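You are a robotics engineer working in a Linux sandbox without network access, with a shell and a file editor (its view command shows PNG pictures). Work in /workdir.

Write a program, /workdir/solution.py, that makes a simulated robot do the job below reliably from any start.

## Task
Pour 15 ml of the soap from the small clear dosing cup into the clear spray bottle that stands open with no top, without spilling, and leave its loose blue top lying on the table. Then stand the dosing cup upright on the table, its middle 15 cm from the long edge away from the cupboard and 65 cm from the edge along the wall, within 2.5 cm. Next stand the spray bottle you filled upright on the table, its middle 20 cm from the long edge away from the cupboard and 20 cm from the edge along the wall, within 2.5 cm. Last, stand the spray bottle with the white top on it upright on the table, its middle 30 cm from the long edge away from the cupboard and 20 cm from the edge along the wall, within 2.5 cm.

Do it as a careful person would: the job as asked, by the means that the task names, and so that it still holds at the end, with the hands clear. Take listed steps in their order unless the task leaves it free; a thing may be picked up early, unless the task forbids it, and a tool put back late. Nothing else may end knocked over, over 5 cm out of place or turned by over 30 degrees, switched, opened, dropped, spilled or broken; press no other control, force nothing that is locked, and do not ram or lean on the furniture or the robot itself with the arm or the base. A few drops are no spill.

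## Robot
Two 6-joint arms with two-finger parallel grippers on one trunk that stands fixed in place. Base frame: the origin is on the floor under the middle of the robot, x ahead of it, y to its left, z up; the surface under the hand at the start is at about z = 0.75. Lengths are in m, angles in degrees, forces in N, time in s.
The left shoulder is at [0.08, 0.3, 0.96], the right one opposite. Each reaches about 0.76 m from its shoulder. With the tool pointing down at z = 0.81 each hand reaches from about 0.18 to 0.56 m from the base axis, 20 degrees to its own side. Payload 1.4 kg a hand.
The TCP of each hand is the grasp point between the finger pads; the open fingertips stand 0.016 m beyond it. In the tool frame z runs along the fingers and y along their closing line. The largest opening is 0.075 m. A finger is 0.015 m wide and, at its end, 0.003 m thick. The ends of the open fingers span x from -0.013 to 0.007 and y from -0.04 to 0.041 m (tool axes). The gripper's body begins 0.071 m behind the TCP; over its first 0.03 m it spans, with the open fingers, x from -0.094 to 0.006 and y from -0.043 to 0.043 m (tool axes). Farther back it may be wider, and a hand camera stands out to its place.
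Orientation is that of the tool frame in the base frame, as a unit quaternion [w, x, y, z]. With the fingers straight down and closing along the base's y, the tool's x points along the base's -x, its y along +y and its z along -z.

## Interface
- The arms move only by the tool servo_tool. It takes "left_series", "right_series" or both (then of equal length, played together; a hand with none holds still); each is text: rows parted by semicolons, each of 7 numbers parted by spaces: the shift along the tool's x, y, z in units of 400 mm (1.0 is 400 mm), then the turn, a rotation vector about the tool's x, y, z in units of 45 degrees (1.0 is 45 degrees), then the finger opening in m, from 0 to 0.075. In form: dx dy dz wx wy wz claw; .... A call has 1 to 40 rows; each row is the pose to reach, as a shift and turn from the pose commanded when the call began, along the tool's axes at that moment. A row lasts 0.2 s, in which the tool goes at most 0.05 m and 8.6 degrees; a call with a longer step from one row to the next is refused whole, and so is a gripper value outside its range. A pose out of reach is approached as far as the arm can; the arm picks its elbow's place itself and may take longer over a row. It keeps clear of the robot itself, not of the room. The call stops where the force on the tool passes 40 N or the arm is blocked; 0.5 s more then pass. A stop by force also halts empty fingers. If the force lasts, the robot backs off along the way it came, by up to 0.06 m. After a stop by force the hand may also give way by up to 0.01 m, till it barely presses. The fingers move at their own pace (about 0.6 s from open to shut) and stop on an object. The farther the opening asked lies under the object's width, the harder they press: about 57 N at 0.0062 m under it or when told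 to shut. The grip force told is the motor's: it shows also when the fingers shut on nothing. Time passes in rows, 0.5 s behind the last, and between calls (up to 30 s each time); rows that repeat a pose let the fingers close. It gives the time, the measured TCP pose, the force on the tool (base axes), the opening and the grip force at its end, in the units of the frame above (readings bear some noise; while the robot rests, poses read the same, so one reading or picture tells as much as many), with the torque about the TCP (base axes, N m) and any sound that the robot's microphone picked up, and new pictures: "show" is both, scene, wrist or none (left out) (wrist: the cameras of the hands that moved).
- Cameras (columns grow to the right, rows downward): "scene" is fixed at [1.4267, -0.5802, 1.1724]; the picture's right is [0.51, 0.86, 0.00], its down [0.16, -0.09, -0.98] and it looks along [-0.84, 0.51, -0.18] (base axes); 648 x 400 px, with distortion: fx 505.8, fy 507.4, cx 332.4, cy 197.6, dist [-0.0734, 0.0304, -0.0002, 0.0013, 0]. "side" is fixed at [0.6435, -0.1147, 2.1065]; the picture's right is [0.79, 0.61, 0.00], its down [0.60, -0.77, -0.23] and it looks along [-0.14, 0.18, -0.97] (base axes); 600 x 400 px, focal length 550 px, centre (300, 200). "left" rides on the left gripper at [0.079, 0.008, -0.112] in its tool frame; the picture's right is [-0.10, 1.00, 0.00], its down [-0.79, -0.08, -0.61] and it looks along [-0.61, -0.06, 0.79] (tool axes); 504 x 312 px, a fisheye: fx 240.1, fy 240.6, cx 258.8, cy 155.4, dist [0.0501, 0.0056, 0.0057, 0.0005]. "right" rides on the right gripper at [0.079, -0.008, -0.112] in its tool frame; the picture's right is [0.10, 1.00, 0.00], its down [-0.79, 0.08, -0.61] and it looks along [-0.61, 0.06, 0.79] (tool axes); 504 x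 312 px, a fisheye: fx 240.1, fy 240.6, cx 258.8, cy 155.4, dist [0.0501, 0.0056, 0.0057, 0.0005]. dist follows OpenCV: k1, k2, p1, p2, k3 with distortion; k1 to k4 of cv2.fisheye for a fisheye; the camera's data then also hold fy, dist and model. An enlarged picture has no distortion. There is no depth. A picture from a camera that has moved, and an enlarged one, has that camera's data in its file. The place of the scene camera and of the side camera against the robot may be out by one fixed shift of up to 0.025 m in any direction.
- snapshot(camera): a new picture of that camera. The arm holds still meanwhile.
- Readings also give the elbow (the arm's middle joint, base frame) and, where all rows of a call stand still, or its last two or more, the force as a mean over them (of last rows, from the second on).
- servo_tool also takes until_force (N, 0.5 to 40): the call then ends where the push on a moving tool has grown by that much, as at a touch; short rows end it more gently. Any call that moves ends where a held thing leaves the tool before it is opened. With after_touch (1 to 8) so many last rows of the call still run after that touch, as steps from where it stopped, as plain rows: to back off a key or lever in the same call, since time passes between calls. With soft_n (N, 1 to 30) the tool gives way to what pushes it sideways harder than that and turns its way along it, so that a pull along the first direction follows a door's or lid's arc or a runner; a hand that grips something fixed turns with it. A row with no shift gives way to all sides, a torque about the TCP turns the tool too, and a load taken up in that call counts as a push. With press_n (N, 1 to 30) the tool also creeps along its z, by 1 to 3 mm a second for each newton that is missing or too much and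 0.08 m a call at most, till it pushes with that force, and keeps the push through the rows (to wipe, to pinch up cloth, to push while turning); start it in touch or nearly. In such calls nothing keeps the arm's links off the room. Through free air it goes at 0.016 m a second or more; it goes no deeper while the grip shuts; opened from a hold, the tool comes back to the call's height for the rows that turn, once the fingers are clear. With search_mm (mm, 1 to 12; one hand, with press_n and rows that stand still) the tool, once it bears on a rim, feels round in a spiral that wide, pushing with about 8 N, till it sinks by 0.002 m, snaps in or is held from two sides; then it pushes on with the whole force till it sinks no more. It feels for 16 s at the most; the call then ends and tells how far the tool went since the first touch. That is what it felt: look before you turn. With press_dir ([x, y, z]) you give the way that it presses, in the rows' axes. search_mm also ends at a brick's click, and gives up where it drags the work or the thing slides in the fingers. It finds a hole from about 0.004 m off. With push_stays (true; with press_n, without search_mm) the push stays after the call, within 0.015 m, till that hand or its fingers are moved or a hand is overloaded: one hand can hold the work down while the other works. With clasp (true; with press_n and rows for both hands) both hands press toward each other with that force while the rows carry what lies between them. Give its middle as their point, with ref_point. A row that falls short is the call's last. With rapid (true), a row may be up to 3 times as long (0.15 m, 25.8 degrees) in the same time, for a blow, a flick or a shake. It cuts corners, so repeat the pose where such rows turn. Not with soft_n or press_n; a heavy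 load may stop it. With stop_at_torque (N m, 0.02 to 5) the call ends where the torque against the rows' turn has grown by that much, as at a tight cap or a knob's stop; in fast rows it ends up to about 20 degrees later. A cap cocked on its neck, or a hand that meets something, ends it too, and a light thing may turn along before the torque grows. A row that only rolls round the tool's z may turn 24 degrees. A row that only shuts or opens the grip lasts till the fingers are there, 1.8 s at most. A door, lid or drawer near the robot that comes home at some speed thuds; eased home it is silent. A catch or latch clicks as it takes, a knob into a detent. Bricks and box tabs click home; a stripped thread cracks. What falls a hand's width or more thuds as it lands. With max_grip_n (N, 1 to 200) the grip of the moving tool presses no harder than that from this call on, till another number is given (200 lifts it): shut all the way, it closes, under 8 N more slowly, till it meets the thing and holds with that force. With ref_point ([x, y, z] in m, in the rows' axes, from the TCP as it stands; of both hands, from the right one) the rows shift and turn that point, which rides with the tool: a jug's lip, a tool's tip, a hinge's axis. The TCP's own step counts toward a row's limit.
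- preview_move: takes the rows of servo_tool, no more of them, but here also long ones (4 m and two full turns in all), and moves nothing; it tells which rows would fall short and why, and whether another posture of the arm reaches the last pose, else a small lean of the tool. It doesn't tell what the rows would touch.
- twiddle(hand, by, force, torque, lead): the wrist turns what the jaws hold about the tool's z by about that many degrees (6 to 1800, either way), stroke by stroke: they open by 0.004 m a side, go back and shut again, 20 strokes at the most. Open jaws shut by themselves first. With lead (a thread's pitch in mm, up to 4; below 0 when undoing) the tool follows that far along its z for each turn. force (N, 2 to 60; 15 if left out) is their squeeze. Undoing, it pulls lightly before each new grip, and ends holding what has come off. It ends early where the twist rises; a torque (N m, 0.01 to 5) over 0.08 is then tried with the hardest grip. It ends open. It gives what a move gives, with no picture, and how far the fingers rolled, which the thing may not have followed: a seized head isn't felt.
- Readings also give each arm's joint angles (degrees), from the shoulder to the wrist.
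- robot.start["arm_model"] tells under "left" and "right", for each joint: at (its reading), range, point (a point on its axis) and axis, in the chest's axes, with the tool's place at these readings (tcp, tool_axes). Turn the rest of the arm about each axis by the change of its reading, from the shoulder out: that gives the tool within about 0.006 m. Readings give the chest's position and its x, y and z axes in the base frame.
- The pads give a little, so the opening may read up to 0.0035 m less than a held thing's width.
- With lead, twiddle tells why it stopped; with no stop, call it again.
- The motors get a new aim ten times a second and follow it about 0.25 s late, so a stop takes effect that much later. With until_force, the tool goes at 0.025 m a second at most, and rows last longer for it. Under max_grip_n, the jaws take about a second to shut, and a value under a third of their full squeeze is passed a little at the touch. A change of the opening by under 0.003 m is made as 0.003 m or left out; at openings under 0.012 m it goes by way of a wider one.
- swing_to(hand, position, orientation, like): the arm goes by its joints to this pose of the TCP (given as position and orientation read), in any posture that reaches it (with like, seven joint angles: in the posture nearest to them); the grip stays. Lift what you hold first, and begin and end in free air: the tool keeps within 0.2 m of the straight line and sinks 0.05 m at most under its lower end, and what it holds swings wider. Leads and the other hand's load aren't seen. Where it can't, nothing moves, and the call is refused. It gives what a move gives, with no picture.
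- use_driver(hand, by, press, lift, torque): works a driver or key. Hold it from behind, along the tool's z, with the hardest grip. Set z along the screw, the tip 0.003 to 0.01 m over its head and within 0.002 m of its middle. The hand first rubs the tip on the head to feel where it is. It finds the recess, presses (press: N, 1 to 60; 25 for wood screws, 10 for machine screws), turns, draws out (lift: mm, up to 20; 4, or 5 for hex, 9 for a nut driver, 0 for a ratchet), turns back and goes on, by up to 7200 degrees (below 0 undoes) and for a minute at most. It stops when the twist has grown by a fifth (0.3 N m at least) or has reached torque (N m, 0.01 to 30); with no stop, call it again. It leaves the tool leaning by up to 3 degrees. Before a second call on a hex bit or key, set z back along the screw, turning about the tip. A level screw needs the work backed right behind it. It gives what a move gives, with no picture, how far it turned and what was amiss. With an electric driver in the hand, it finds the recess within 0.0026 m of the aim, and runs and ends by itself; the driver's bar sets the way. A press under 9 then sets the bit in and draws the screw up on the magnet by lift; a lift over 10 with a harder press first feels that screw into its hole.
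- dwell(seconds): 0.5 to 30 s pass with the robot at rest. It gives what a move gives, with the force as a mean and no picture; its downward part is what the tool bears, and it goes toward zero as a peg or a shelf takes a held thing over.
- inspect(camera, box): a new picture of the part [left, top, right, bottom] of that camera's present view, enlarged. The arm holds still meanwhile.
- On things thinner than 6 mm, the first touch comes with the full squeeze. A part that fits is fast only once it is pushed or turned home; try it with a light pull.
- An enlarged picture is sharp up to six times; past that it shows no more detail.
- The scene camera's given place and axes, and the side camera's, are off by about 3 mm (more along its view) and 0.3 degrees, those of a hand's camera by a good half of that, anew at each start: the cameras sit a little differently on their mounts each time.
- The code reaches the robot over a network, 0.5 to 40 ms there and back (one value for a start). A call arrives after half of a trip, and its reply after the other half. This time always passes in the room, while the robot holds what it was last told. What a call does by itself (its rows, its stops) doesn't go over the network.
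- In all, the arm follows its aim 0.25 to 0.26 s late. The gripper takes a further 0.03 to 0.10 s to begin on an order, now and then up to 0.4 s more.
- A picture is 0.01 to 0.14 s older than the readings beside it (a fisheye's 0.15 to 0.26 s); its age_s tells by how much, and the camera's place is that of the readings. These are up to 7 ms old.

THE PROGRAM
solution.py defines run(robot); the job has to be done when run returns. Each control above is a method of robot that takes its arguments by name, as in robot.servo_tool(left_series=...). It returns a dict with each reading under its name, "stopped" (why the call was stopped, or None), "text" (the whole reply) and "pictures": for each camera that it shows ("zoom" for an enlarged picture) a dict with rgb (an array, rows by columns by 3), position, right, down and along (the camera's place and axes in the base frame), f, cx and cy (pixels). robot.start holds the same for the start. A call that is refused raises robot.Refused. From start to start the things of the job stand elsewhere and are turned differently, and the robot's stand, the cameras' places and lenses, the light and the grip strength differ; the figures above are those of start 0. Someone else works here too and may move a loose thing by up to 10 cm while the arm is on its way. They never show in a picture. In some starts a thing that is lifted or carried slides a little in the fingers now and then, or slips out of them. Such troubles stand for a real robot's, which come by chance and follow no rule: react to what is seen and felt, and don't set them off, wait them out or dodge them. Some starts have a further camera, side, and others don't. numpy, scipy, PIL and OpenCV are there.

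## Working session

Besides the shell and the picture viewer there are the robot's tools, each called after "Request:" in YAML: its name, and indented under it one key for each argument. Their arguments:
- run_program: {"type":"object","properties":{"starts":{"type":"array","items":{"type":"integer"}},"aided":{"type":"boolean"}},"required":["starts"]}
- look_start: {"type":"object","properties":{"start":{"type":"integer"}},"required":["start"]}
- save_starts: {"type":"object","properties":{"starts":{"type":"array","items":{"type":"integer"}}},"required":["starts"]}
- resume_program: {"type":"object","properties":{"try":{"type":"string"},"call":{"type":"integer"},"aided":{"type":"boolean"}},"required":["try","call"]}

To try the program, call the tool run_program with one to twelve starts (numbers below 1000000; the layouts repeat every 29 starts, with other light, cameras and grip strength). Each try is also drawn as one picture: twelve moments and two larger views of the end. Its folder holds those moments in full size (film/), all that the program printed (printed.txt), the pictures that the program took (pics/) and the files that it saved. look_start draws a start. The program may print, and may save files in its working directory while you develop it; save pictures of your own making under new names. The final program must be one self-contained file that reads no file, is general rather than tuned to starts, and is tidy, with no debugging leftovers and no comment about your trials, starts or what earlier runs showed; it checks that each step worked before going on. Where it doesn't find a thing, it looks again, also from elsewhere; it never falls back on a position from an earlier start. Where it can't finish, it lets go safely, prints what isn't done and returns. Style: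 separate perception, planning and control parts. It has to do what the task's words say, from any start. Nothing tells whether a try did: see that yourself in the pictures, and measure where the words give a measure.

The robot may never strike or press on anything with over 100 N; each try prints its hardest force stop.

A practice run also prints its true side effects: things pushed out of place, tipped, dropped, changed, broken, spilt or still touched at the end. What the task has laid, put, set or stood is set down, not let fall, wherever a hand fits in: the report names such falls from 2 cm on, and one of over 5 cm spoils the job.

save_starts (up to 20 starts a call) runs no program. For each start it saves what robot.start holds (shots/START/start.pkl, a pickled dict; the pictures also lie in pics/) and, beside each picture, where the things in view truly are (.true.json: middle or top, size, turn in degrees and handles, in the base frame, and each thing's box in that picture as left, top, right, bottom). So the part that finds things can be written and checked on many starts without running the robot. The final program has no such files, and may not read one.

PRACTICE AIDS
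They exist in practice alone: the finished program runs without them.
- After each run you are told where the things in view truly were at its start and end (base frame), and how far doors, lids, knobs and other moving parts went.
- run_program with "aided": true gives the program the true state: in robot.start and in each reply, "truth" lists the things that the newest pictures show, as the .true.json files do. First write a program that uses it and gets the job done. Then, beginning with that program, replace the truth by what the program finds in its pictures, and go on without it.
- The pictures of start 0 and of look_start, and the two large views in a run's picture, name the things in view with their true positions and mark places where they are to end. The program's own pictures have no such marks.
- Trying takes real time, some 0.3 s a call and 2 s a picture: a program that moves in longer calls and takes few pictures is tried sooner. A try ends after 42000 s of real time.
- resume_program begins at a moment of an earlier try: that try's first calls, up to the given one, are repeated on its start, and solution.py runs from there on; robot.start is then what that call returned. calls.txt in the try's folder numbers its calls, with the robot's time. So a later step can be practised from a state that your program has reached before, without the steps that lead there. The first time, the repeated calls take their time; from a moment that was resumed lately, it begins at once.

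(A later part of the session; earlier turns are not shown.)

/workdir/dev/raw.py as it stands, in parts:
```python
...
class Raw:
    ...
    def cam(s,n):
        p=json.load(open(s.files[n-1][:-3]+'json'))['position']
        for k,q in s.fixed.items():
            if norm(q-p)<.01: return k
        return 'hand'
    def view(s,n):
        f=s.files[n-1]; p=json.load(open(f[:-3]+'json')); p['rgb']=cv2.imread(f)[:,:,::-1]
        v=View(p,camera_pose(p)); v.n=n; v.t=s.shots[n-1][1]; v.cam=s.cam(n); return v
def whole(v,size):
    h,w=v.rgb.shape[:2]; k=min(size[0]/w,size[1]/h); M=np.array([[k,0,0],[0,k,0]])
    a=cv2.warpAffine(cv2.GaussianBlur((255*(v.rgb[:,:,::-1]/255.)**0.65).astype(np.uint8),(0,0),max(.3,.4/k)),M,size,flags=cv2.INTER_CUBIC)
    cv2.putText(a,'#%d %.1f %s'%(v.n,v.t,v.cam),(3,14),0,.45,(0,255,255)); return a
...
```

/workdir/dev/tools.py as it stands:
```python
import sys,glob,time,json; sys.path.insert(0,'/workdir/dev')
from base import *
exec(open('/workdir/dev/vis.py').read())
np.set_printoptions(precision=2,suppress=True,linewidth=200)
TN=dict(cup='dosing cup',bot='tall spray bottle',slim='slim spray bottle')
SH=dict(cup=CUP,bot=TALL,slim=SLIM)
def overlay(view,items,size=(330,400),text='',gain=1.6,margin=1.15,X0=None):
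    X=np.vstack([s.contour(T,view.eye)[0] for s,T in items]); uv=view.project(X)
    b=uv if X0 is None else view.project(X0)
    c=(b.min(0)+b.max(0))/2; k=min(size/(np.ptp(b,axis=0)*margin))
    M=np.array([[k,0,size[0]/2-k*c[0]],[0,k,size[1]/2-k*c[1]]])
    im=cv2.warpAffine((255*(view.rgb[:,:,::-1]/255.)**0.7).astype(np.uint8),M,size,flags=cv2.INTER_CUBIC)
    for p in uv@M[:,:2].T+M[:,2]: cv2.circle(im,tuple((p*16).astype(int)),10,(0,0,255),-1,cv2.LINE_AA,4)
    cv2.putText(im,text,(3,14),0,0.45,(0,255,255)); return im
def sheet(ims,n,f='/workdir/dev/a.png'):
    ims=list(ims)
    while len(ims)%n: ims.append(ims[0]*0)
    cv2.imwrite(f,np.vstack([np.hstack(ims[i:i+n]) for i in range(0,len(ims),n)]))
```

```bash
cd /workdir; cat dev/raw.py; echo ----; cat /tmp/v.py; echo ----; cat dev/lib.py; ls runs/036_start424; ls runs/036_start424/pics | wc -l; ls runs/036_start424/pics | head; head -30 runs/036_start424/calls.txt | cut -c1-150
```

```text
"""pictures of a try without trace: raw.py RUN t0 t1 [cams] [size]"""
import sys
exec(open('/workdir/dev/lib.py').read())
class Raw:
    def __init__(s,d):
        s.d=sorted(glob.glob(f'/workdir/runs/{d}'))[-1]
        s.files=sorted(glob.glob(s.d+'/pics/*_zoom.png'),key=lambda f:int(f.split('/')[-1].split('_')[0]))
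        s.calls=[(int(l.split()[0]),float(l.split()[1]),l.split()[3]) for l in open(s.d+'/calls.txt')]
        s.shots=[c for c in s.calls if c[2]=='inspect']
        s.fixed={k:np.array(json.load(open(f))['position']) for k in ('scene','side') for f in glob.glob(s.d+f'/pics/000_{k}.json')}
    def cam(s,n):
        p=json.load(open(s.files[n-1][:-3]+'json'))['position']
        for k,q in s.fixed.items():
            if norm(q-p)<.01: return k
        return 'hand'
    def view(s,n):
        f=s.files[n-1]; p=json.load(open(f[:-3]+'json')); p['rgb']=cv2.imread(f)[:,:,::-1]
        v=View(p,camera_pose(p)); v.n=n; v.t=s.shots[n-1][1]; v.cam=s.cam(n); return v
def whole(v,size):
    h,w=v.rgb.shape[:2]; k=min(size[0]/w,size[1]/h); M=np.array([[k,0,0],[0,k,0]])
    a=cv2.warpAffine(cv2.GaussianBlur((255*(v.rgb[:,:,::-1]/255.)**0.65).astype(np.uint8),(0,0),max(.3,.4/k)),M,size,flags=cv2.INTER_CUBIC)
    cv2.putText(a,'#%d %.1f %s'%(v.n,v.t,v.cam),(3,14),0,.45,(0,255,255)); return a
if __name__=='__main__':
    r=Raw(sys.argv[1]); t0,t1=map(float,sys.argv[2:4]); cams=(sys.argv[4:5] or ['scene,side,hand'])[0].split(','); S=int((sys.argv[5:6] or [260])[0])
    ns=[n+1 for n,c in enumerate(r.shots) if t0<=c[1]<=t1 and r.cam(n+1) in cams]; print(len(r.files),len(r.shots),ns)
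    sheet([whole(r.view(n),(S,S)) for n in ns],1600//S)
----
import sys; sys.path.insert(0,'/workdir/dev'); from raw import *
r=Raw(sys.argv[1]); B=np.array([*map(float,sys.argv[2:4]),.75]); out=[]
spans=np.array(sys.argv[4:],float).reshape(-1,2); last=-9
for n,c in enumerate(r.shots):
    if any(a<=c[1]<=b for a,b in spans) and r.cam(n+1)=='scene':
        v=r.view(n+1)
        if v.f>1500 and (v.shows(B+UP*.03) or v.shows(B+UP*.12)): out.append(crop(v,np.vstack([ball(B+UP*.01,.035),ball(B+UP*.14,.035)]),(160,400),'#%d %.1f'%(n+1,v.t)))
print(len(out)); sheet(out,10)
----
import sys,glob,time,json,pickle
for _f in sorted(glob.glob('/workdir/src/*.py')): exec(compile(open(_f).read(),_f,'exec'))
np.set_printoptions(precision=2,suppress=True,linewidth=200)
TN={CUP:'dosing cup',OPEN_BOTTLE:'tall spray bottle',CAPPED_BOTTLE:'slim spray bottle'}
_s=open('/workdir/dev/tools.py').read(); exec(_s[_s.index('def overlay'):])
def shot(i):
    s=pickle.load(open(f'/workdir/shots/{i}/start.pkl','rb')); T={}
    for f in glob.glob(f'/workdir/shots/{i}/pics/*.true.json'):
        for t in json.load(open(f))['things']: T[t['name']]=t
    return s,T
def plain_view(p):
    p=dict(p)
    if 'dist' in p:
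        K=np.array([[p['f'],0,p['cx']],[0,p['fy'],p['cy']],[0,0,1]]); K2=K.copy(); K2[1,1]=p['f']
        m=cv2.initUndistortRectifyMap(K,p['dist'],None,K2,p['rgb'].shape[1::-1],cv2.CV_32FC1); p['rgb']=cv2.remap(p['rgb'],*m,cv2.INTER_CUBIC)
    return View(p,camera_pose(p))
SN={'cup':CUP,'bot':OPEN_BOTTLE,'slim':CAPPED_BOTTLE}
class Run:
    def __init__(s,d):
        s.d=sorted(glob.glob(f'/workdir/runs/{d}'))[-1]; s.S=pickle.load(open(s.d+'/trace.pkl','rb'))
        s.files=sorted(glob.glob(s.d+'/pics/*_zoom.png'),key=lambda f:int(f.split('/')[-1].split('_')[0]))
    def view(s,n):
        f=s.files[n-1]; p=json.load(open(f[:-3]+'json')); p['rgb']=cv2.imread(f)[:,:,::-1]
        _,cam,eye,axes=s.S['views'][n-1]; v=View(p,pose(eye,axes)); v.cam=cam; v.n=n; return v
    def fits(s,n): return [f for f in s.S['fits'] if f[0]==n]
    def show(s,n,size=(400,440),**k):
        F=s.fits(n); return overlay(s.view(n),[(SN[f[2]],f[6]) for f in F],size,'#%d '%n+' '.join('%s %.2f'%(f[2],f[7]) for f in F),**k)
def crop(v,X,size=(400,330),txt=''):
    b=v.project(X); c=(b.min(0)+b.max(0))/2; k=min(size/np.ptp(b,axis=0))
    M=np.array([[k,0,size[0]/2-k*c[0]],[0,k,size[1]/2-k*c[1]]])
    a=cv2.warpAffine((255*(v.rgb[:,:,::-1]/255.)**0.65).astype(np.uint8),M,size,flags=cv2.INTER_CUBIC); cv2.putText(a,txt,(3,14),0,.45,(0,255,255)); return a
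def ball(c,r): return c+r*np.vstack([np.eye(3),-np.eye(3)])
def reading(r,side): return pose(r[side+'_position'],Rotation.from_quat(np.roll(r[side+'_orientation'],-1)).as_matrix())
calls.txt
film
film.png
pics
printed.txt
solution.py
490
000_left.json
000_left.png
000_right.json
000_right.png
000_scene.json
000_scene.png
000_side.json
000_side.png
007_zoom.json
007_zoom.png
1 1.4 s servo_tool
2 5.5 s servo_tool
3 6.8 s servo_tool
4 10.9 s servo_tool
5 10.9 s inspect
6 10.9 s inspect
7 10.9 s inspect
8 11.0 s inspect
9 11.0 s inspect
10 11.0 s inspect
11 12.4 s inspect
12 14.5 s inspect
13 15.9 s inspect
14 16.0 s inspect
15 16.1 s inspect
16 16.1 s inspect
17 16.1 s inspect
18 16.1 s inspect
19 16.1 s inspect
20 16.1 s inspect
21 16.2 s inspect
22 16.2 s inspect
23 17.7 s inspect
24 19.9 s inspect
25 21.5 s inspect
26 23.6 s inspect
27 23.7 s inspect
28 24.0 s inspect
29 24.2 s inspect
30 24.2 s inspect
```

View /workdir/runs/036_start424/film.png

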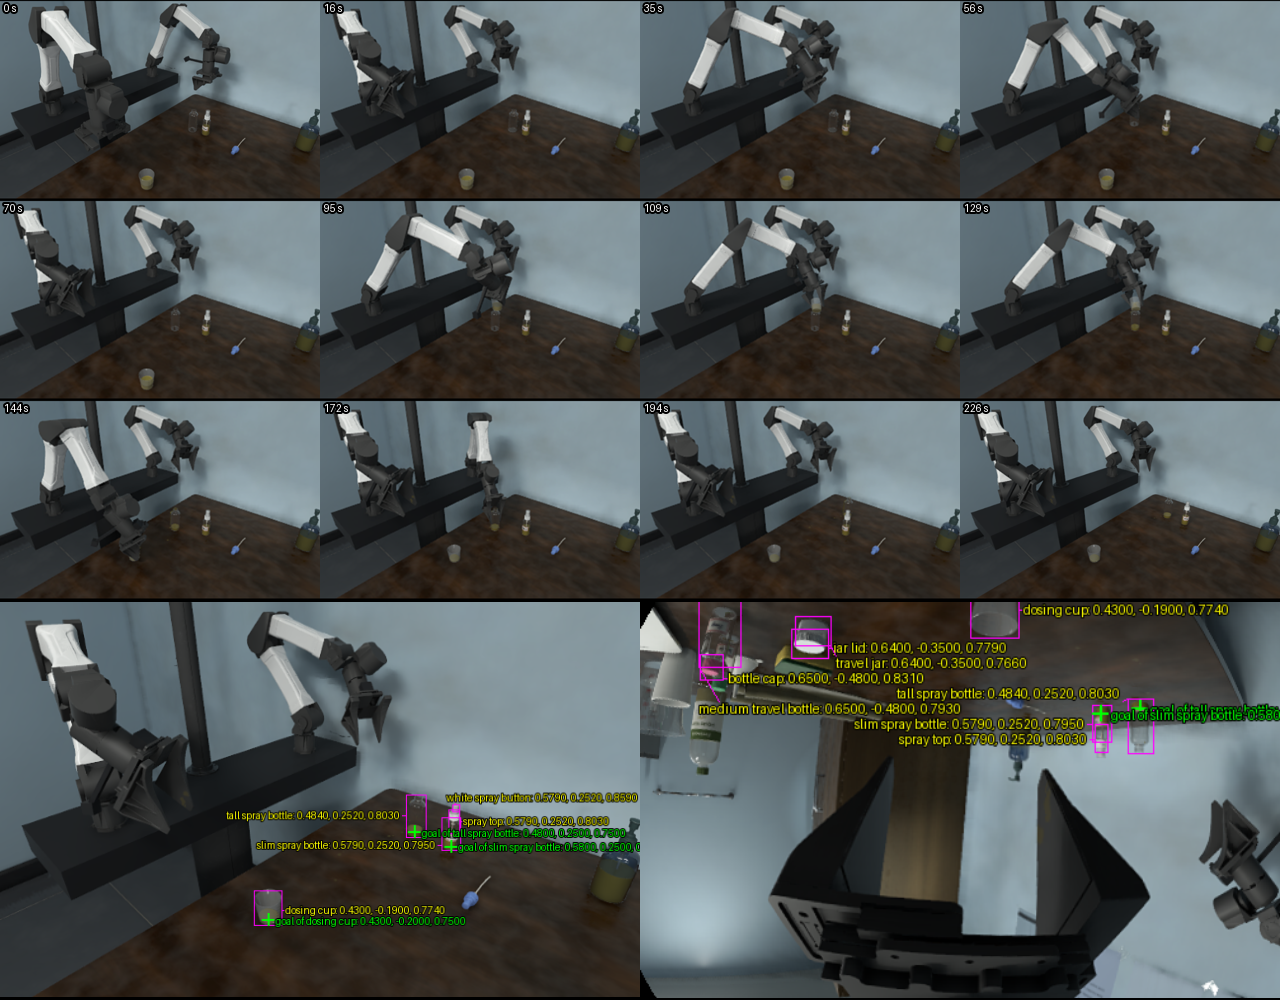

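```bash
cd /workdir/dev; cp /tmp/v.py v.py; python3 v.py 036_start424 0.425 0.06 105 130
```

```text
20
```

View /workdir/dev/a.png

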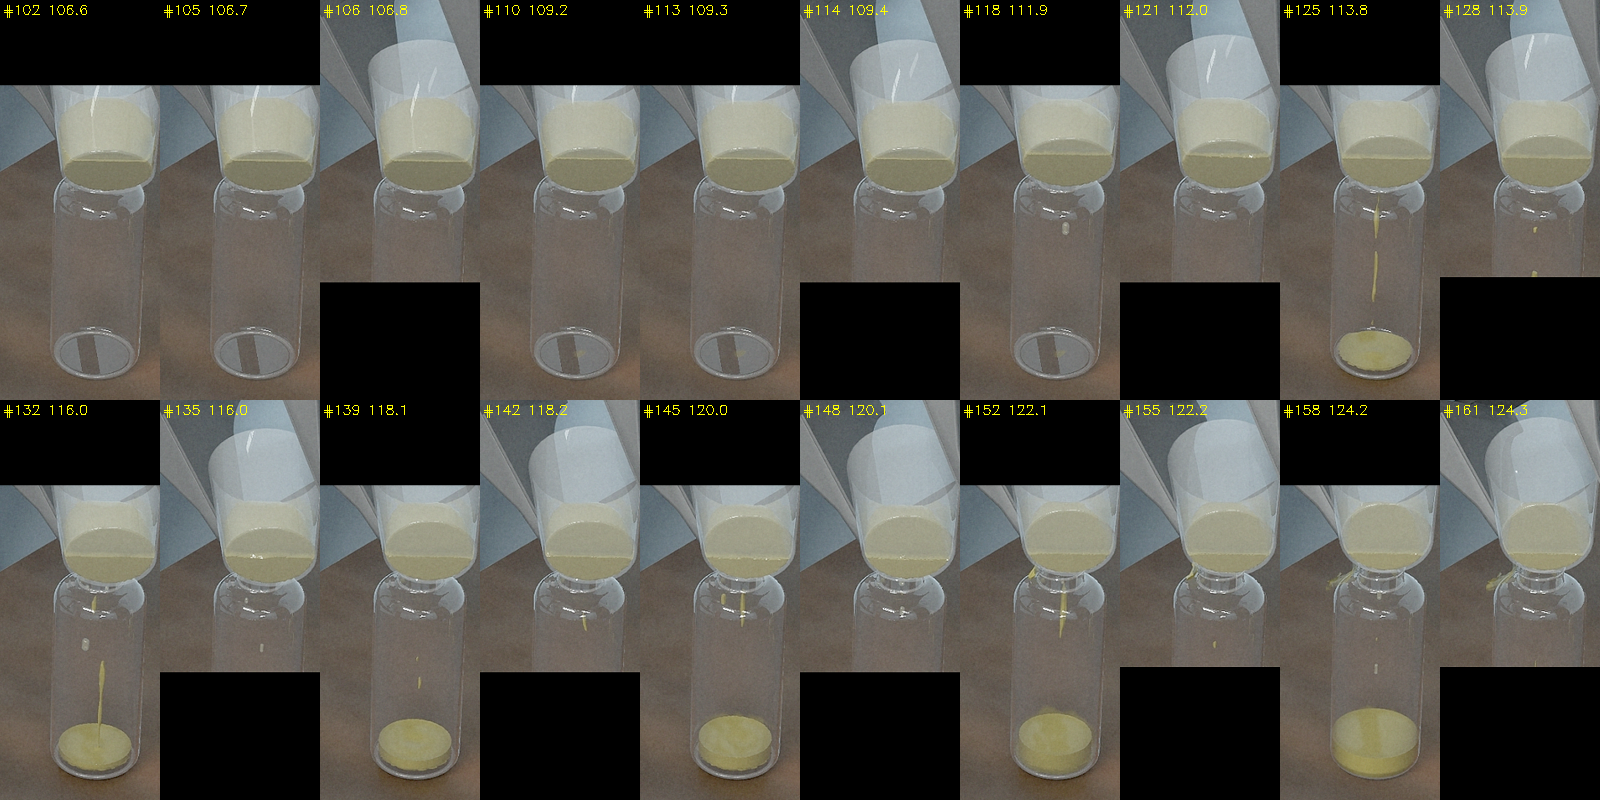

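```bash
cd /workdir/dev; python3 raw.py 036_start424 115.5 126 hand,side 266
```

```text
241 241 [133, 134, 136, 137, 138, 140, 141, 143, 144, 146, 147, 149, 150, 151, 153, 154, 156, 157, 159, 160, 162]
```

View /workdir/dev/a.png

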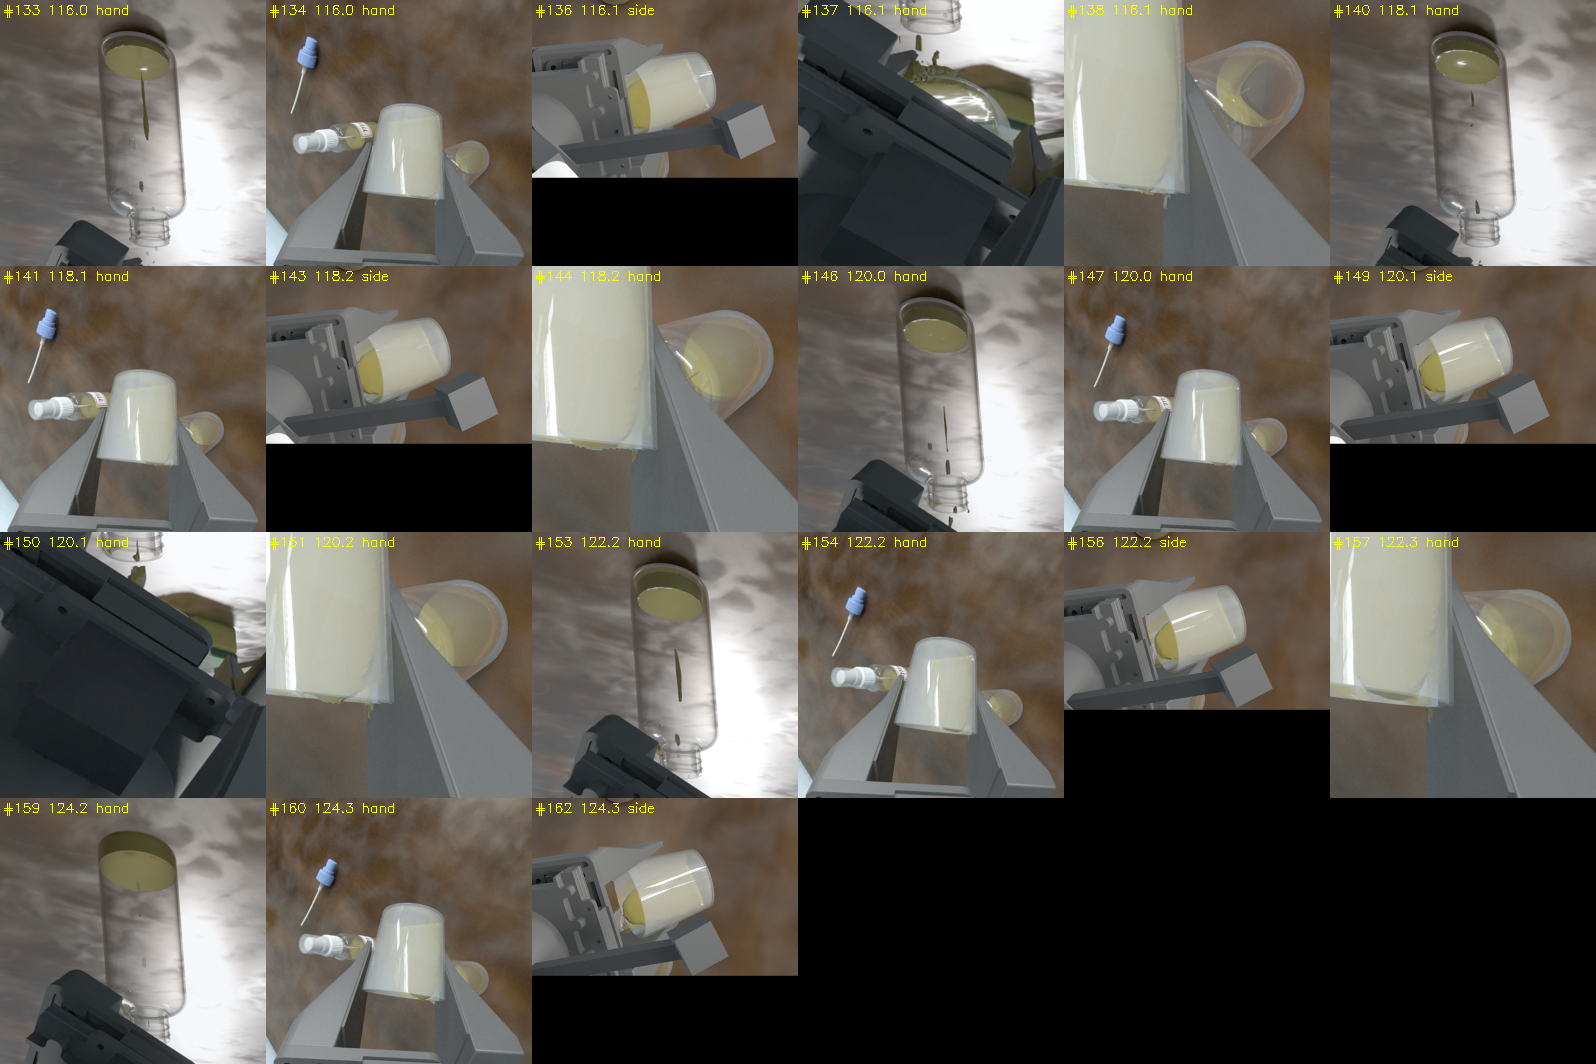

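```bash
cd /workdir/dev; cat > /tmp/w.py <<'EOF'
import sys; sys.path.insert(0,'/workdir/dev'); from raw import *
r=Raw(sys.argv[1]); ns=list(map(int,sys.argv[2].split(','))); S=int(sys.argv[3])
sheet([whole(r.view(n),(S,S)) for n in ns],1600//S)
EOF
cp /tmp/w.py w.py; python3 - <<'EOF'
from raw import *
r=Raw('036_start424')
print([(n+1,c[1],r.cam(n+1)) for n,c in enumerate(r.shots) if 16<c[1]<34 or 140<c[1]<166])
EOF
python3 w.py 036_start424 123,130,137,150,151,157 530
```

```text
[(11, 16.1, 'side'), (12, 16.1, 'side'), (13, 16.1, 'side'), (14, 16.1, 'side'), (15, 16.1, 'side'), (16, 16.1, 'side'), (17, 16.2, 'side'), (18, 16.2, 'side'), (19, 17.7, 'side'), (20, 19.9, 'side'), (21, 21.5, 'side'), (22, 23.6, 'scene'), (23, 23.7, 'scene'), (24, 24.0, 'scene'), (25, 24.2, 'scene'), (26, 24.2, 'side'), (27, 24.2, 'scene'), (28, 24.3, 'hand'), (29, 24.8, 'hand'), (164, 141.8, 'hand'), (165, 142.0, 'scene'), (166, 142.2, 'hand'), (167, 144.1, 'hand'), (168, 144.3, 'scene'), (169, 144.5, 'hand'), (170, 145.7, 'scene'), (171, 145.9, 'hand'), (172, 147.1, 'scene'), (173, 147.2, 'hand'), (174, 153.4, 'scene'), (175, 153.6, 'scene'), (176, 153.8, 'scene'), (177, 153.9, 'scene'), (178, 153.9, 'side'), (179, 153.9, 'scene'), (180, 154.0, 'hand'), (181, 154.7, 'hand'), (182, 154.8, 'scene'), (183, 155.0, 'hand'), (184, 156.8, 'hand'), (185, 160.6, 'scene'), (186, 160.7, 'scene'), (187, 161.0, 'scene'), (188, 161.1, 'scene'), (189, 161.1, 'side'), (190, 161.1, 'hand'), (191, 161.8, 'hand'), (192, 162.3, 'hand'), (193, 162.5, 'hand'), (194, 165.6, 'hand')]
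```

View /workdir/dev/a.png

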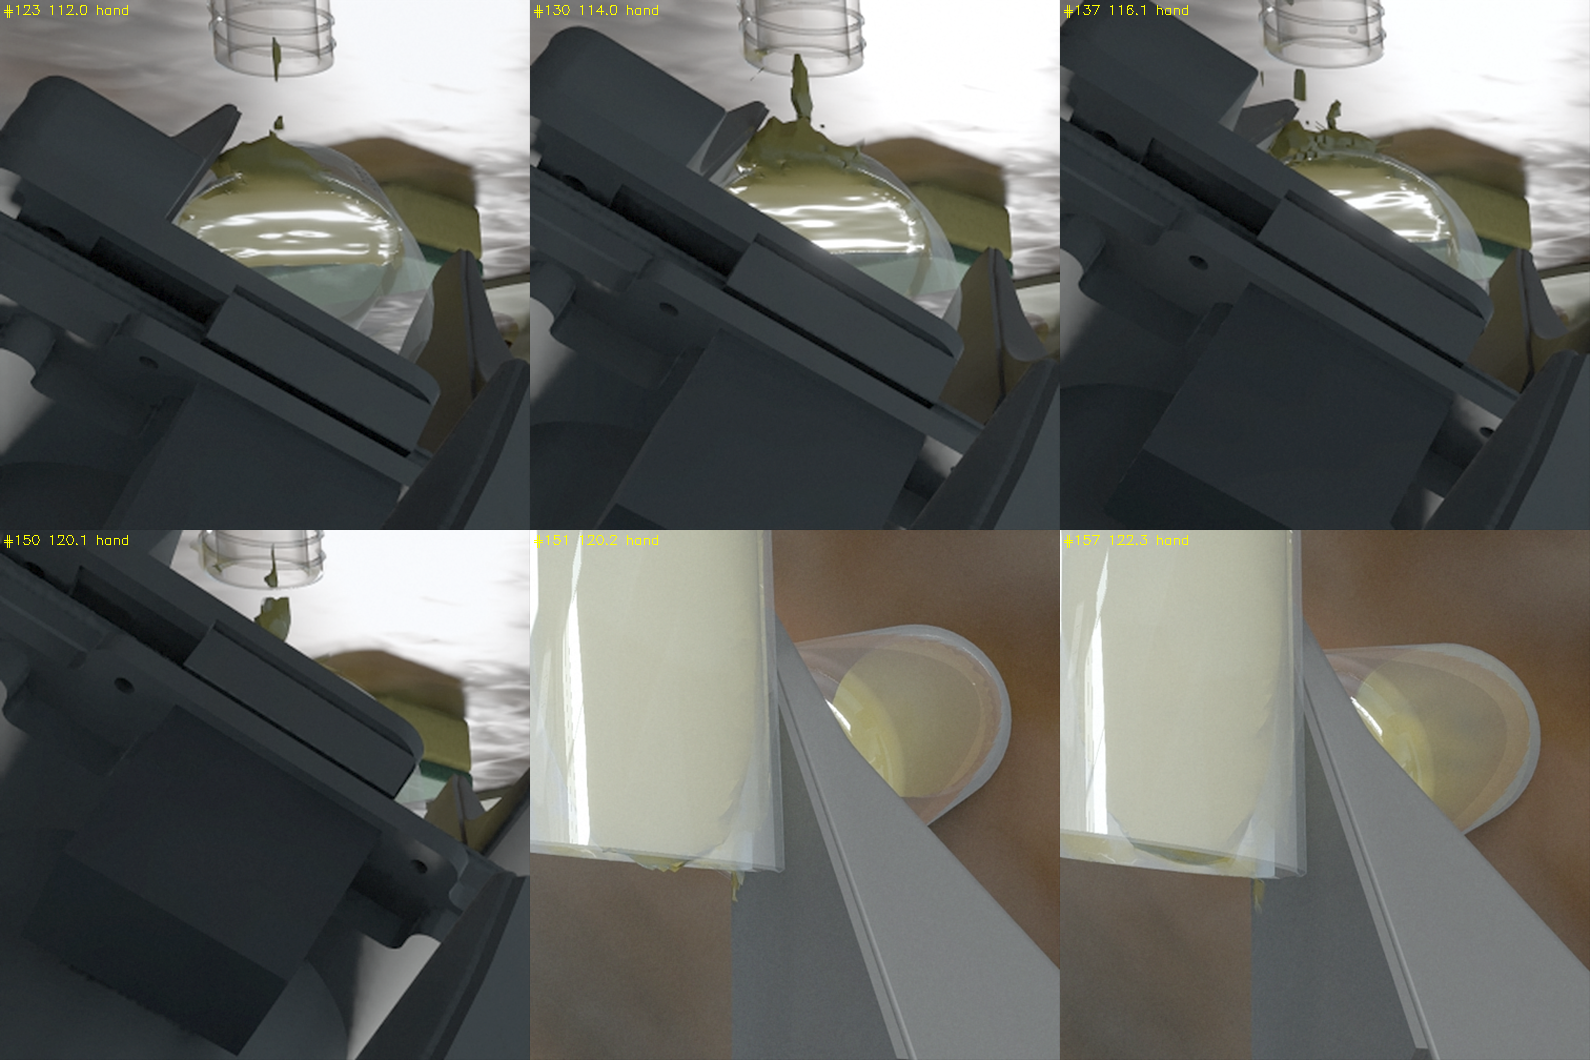

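```bash
cd /workdir/dev
cat > t_curtain.py <<'EOF'
"""own-hand and other-hand views of the lip in mid pour: t_curtain.py own|other k RUNGLOB"""
import sys; from raw import *
which,k=sys.argv[1],int(sys.argv[2]); out=[]
for d in sorted(sum([glob.glob('/workdir/runs/'+g) for g in sys.argv[3:]],[])):
    r=Raw(d.split('/')[-1]); end=[c[0] for c in r.calls if c[2]=='dwell'][0]
    moves=[c[0] for c in r.calls if c[2]=='servo_tool' and c[0]<end]; lo,hi=(moves+[end])[-k-1],(moves+[end])[-k]
    ns=[n+1 for n,c in enumerate(r.shots) if lo<c[0]<hi and r.cam(n+1)=='hand']; vs=[r.view(n) for n in ns]
    own=[v for v in vs if v.axes[2,2]<-.75 ]; other=[v for v in vs if v not in own]
    pick=(own if which=='own' else other)
    if pick:
        a=whole(pick[-1],(266,266)); cv2.putText(a,d[-3:],(3,30),0,.5,(0,255,0)); out.append(a)
sheet(out,6)
EOF
python3 t_curtain.py other 5 '035_*' '036_*'; cp a.png b.png;  python3 t_curtain.py own 3 '035_*' '036_*'
```

```text
(no output)
```

View /workdir/dev/b.png

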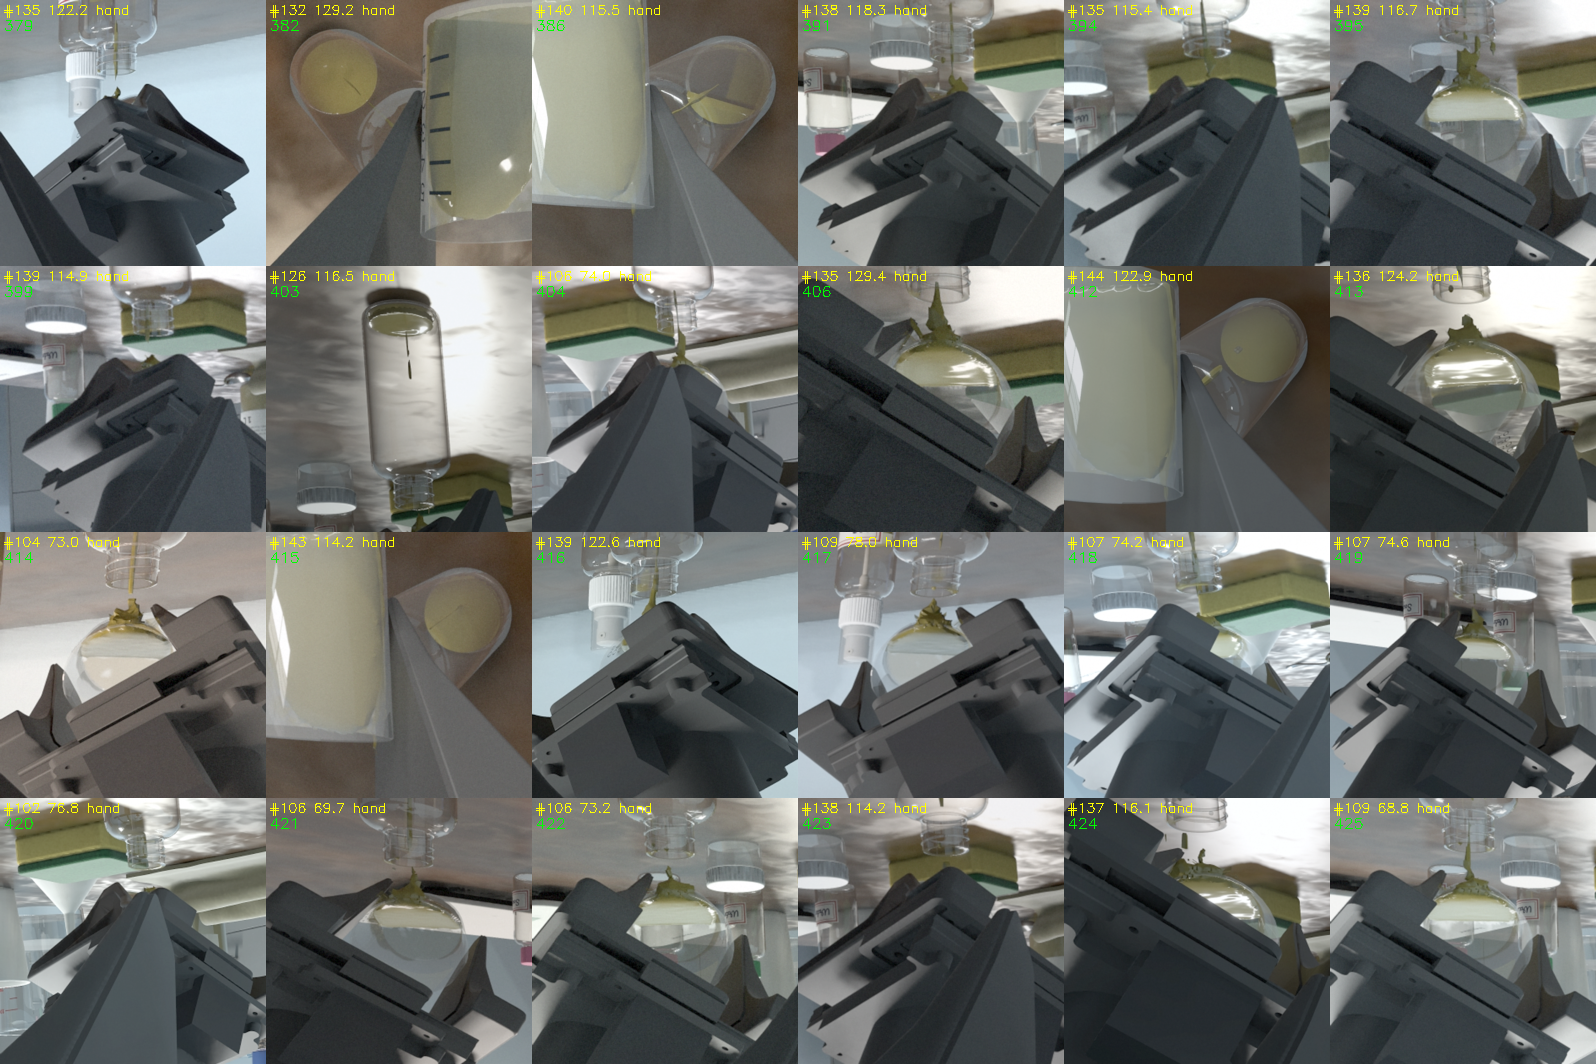

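View /workdir/dev/a.png

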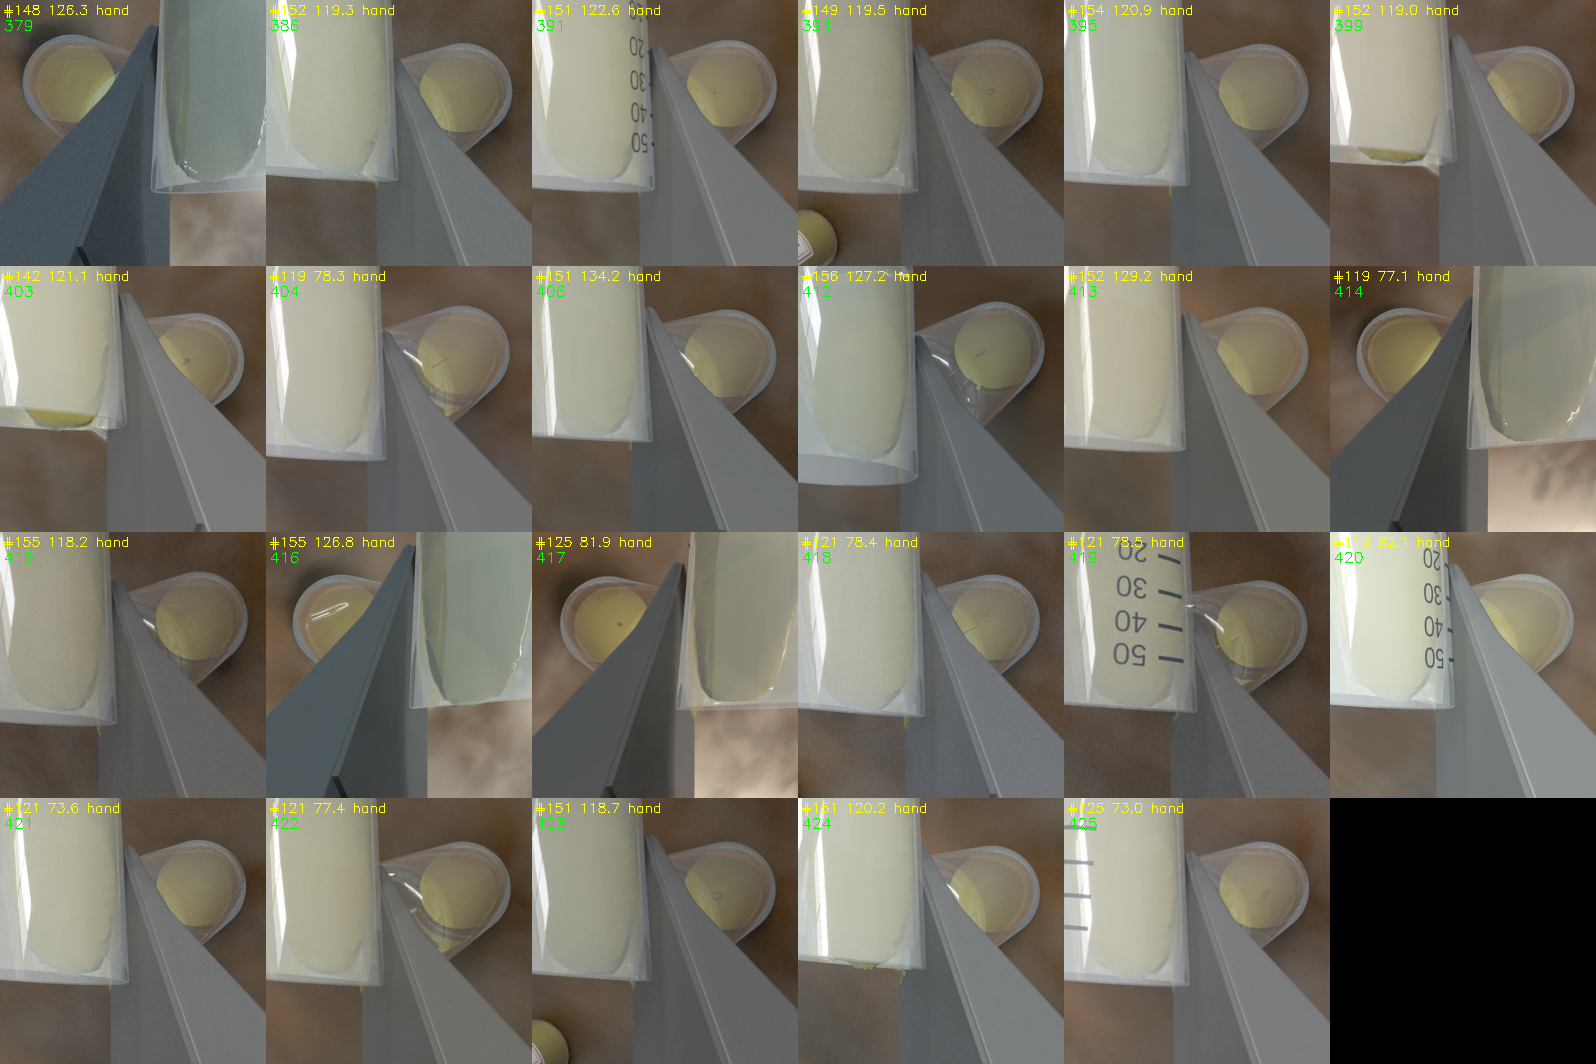

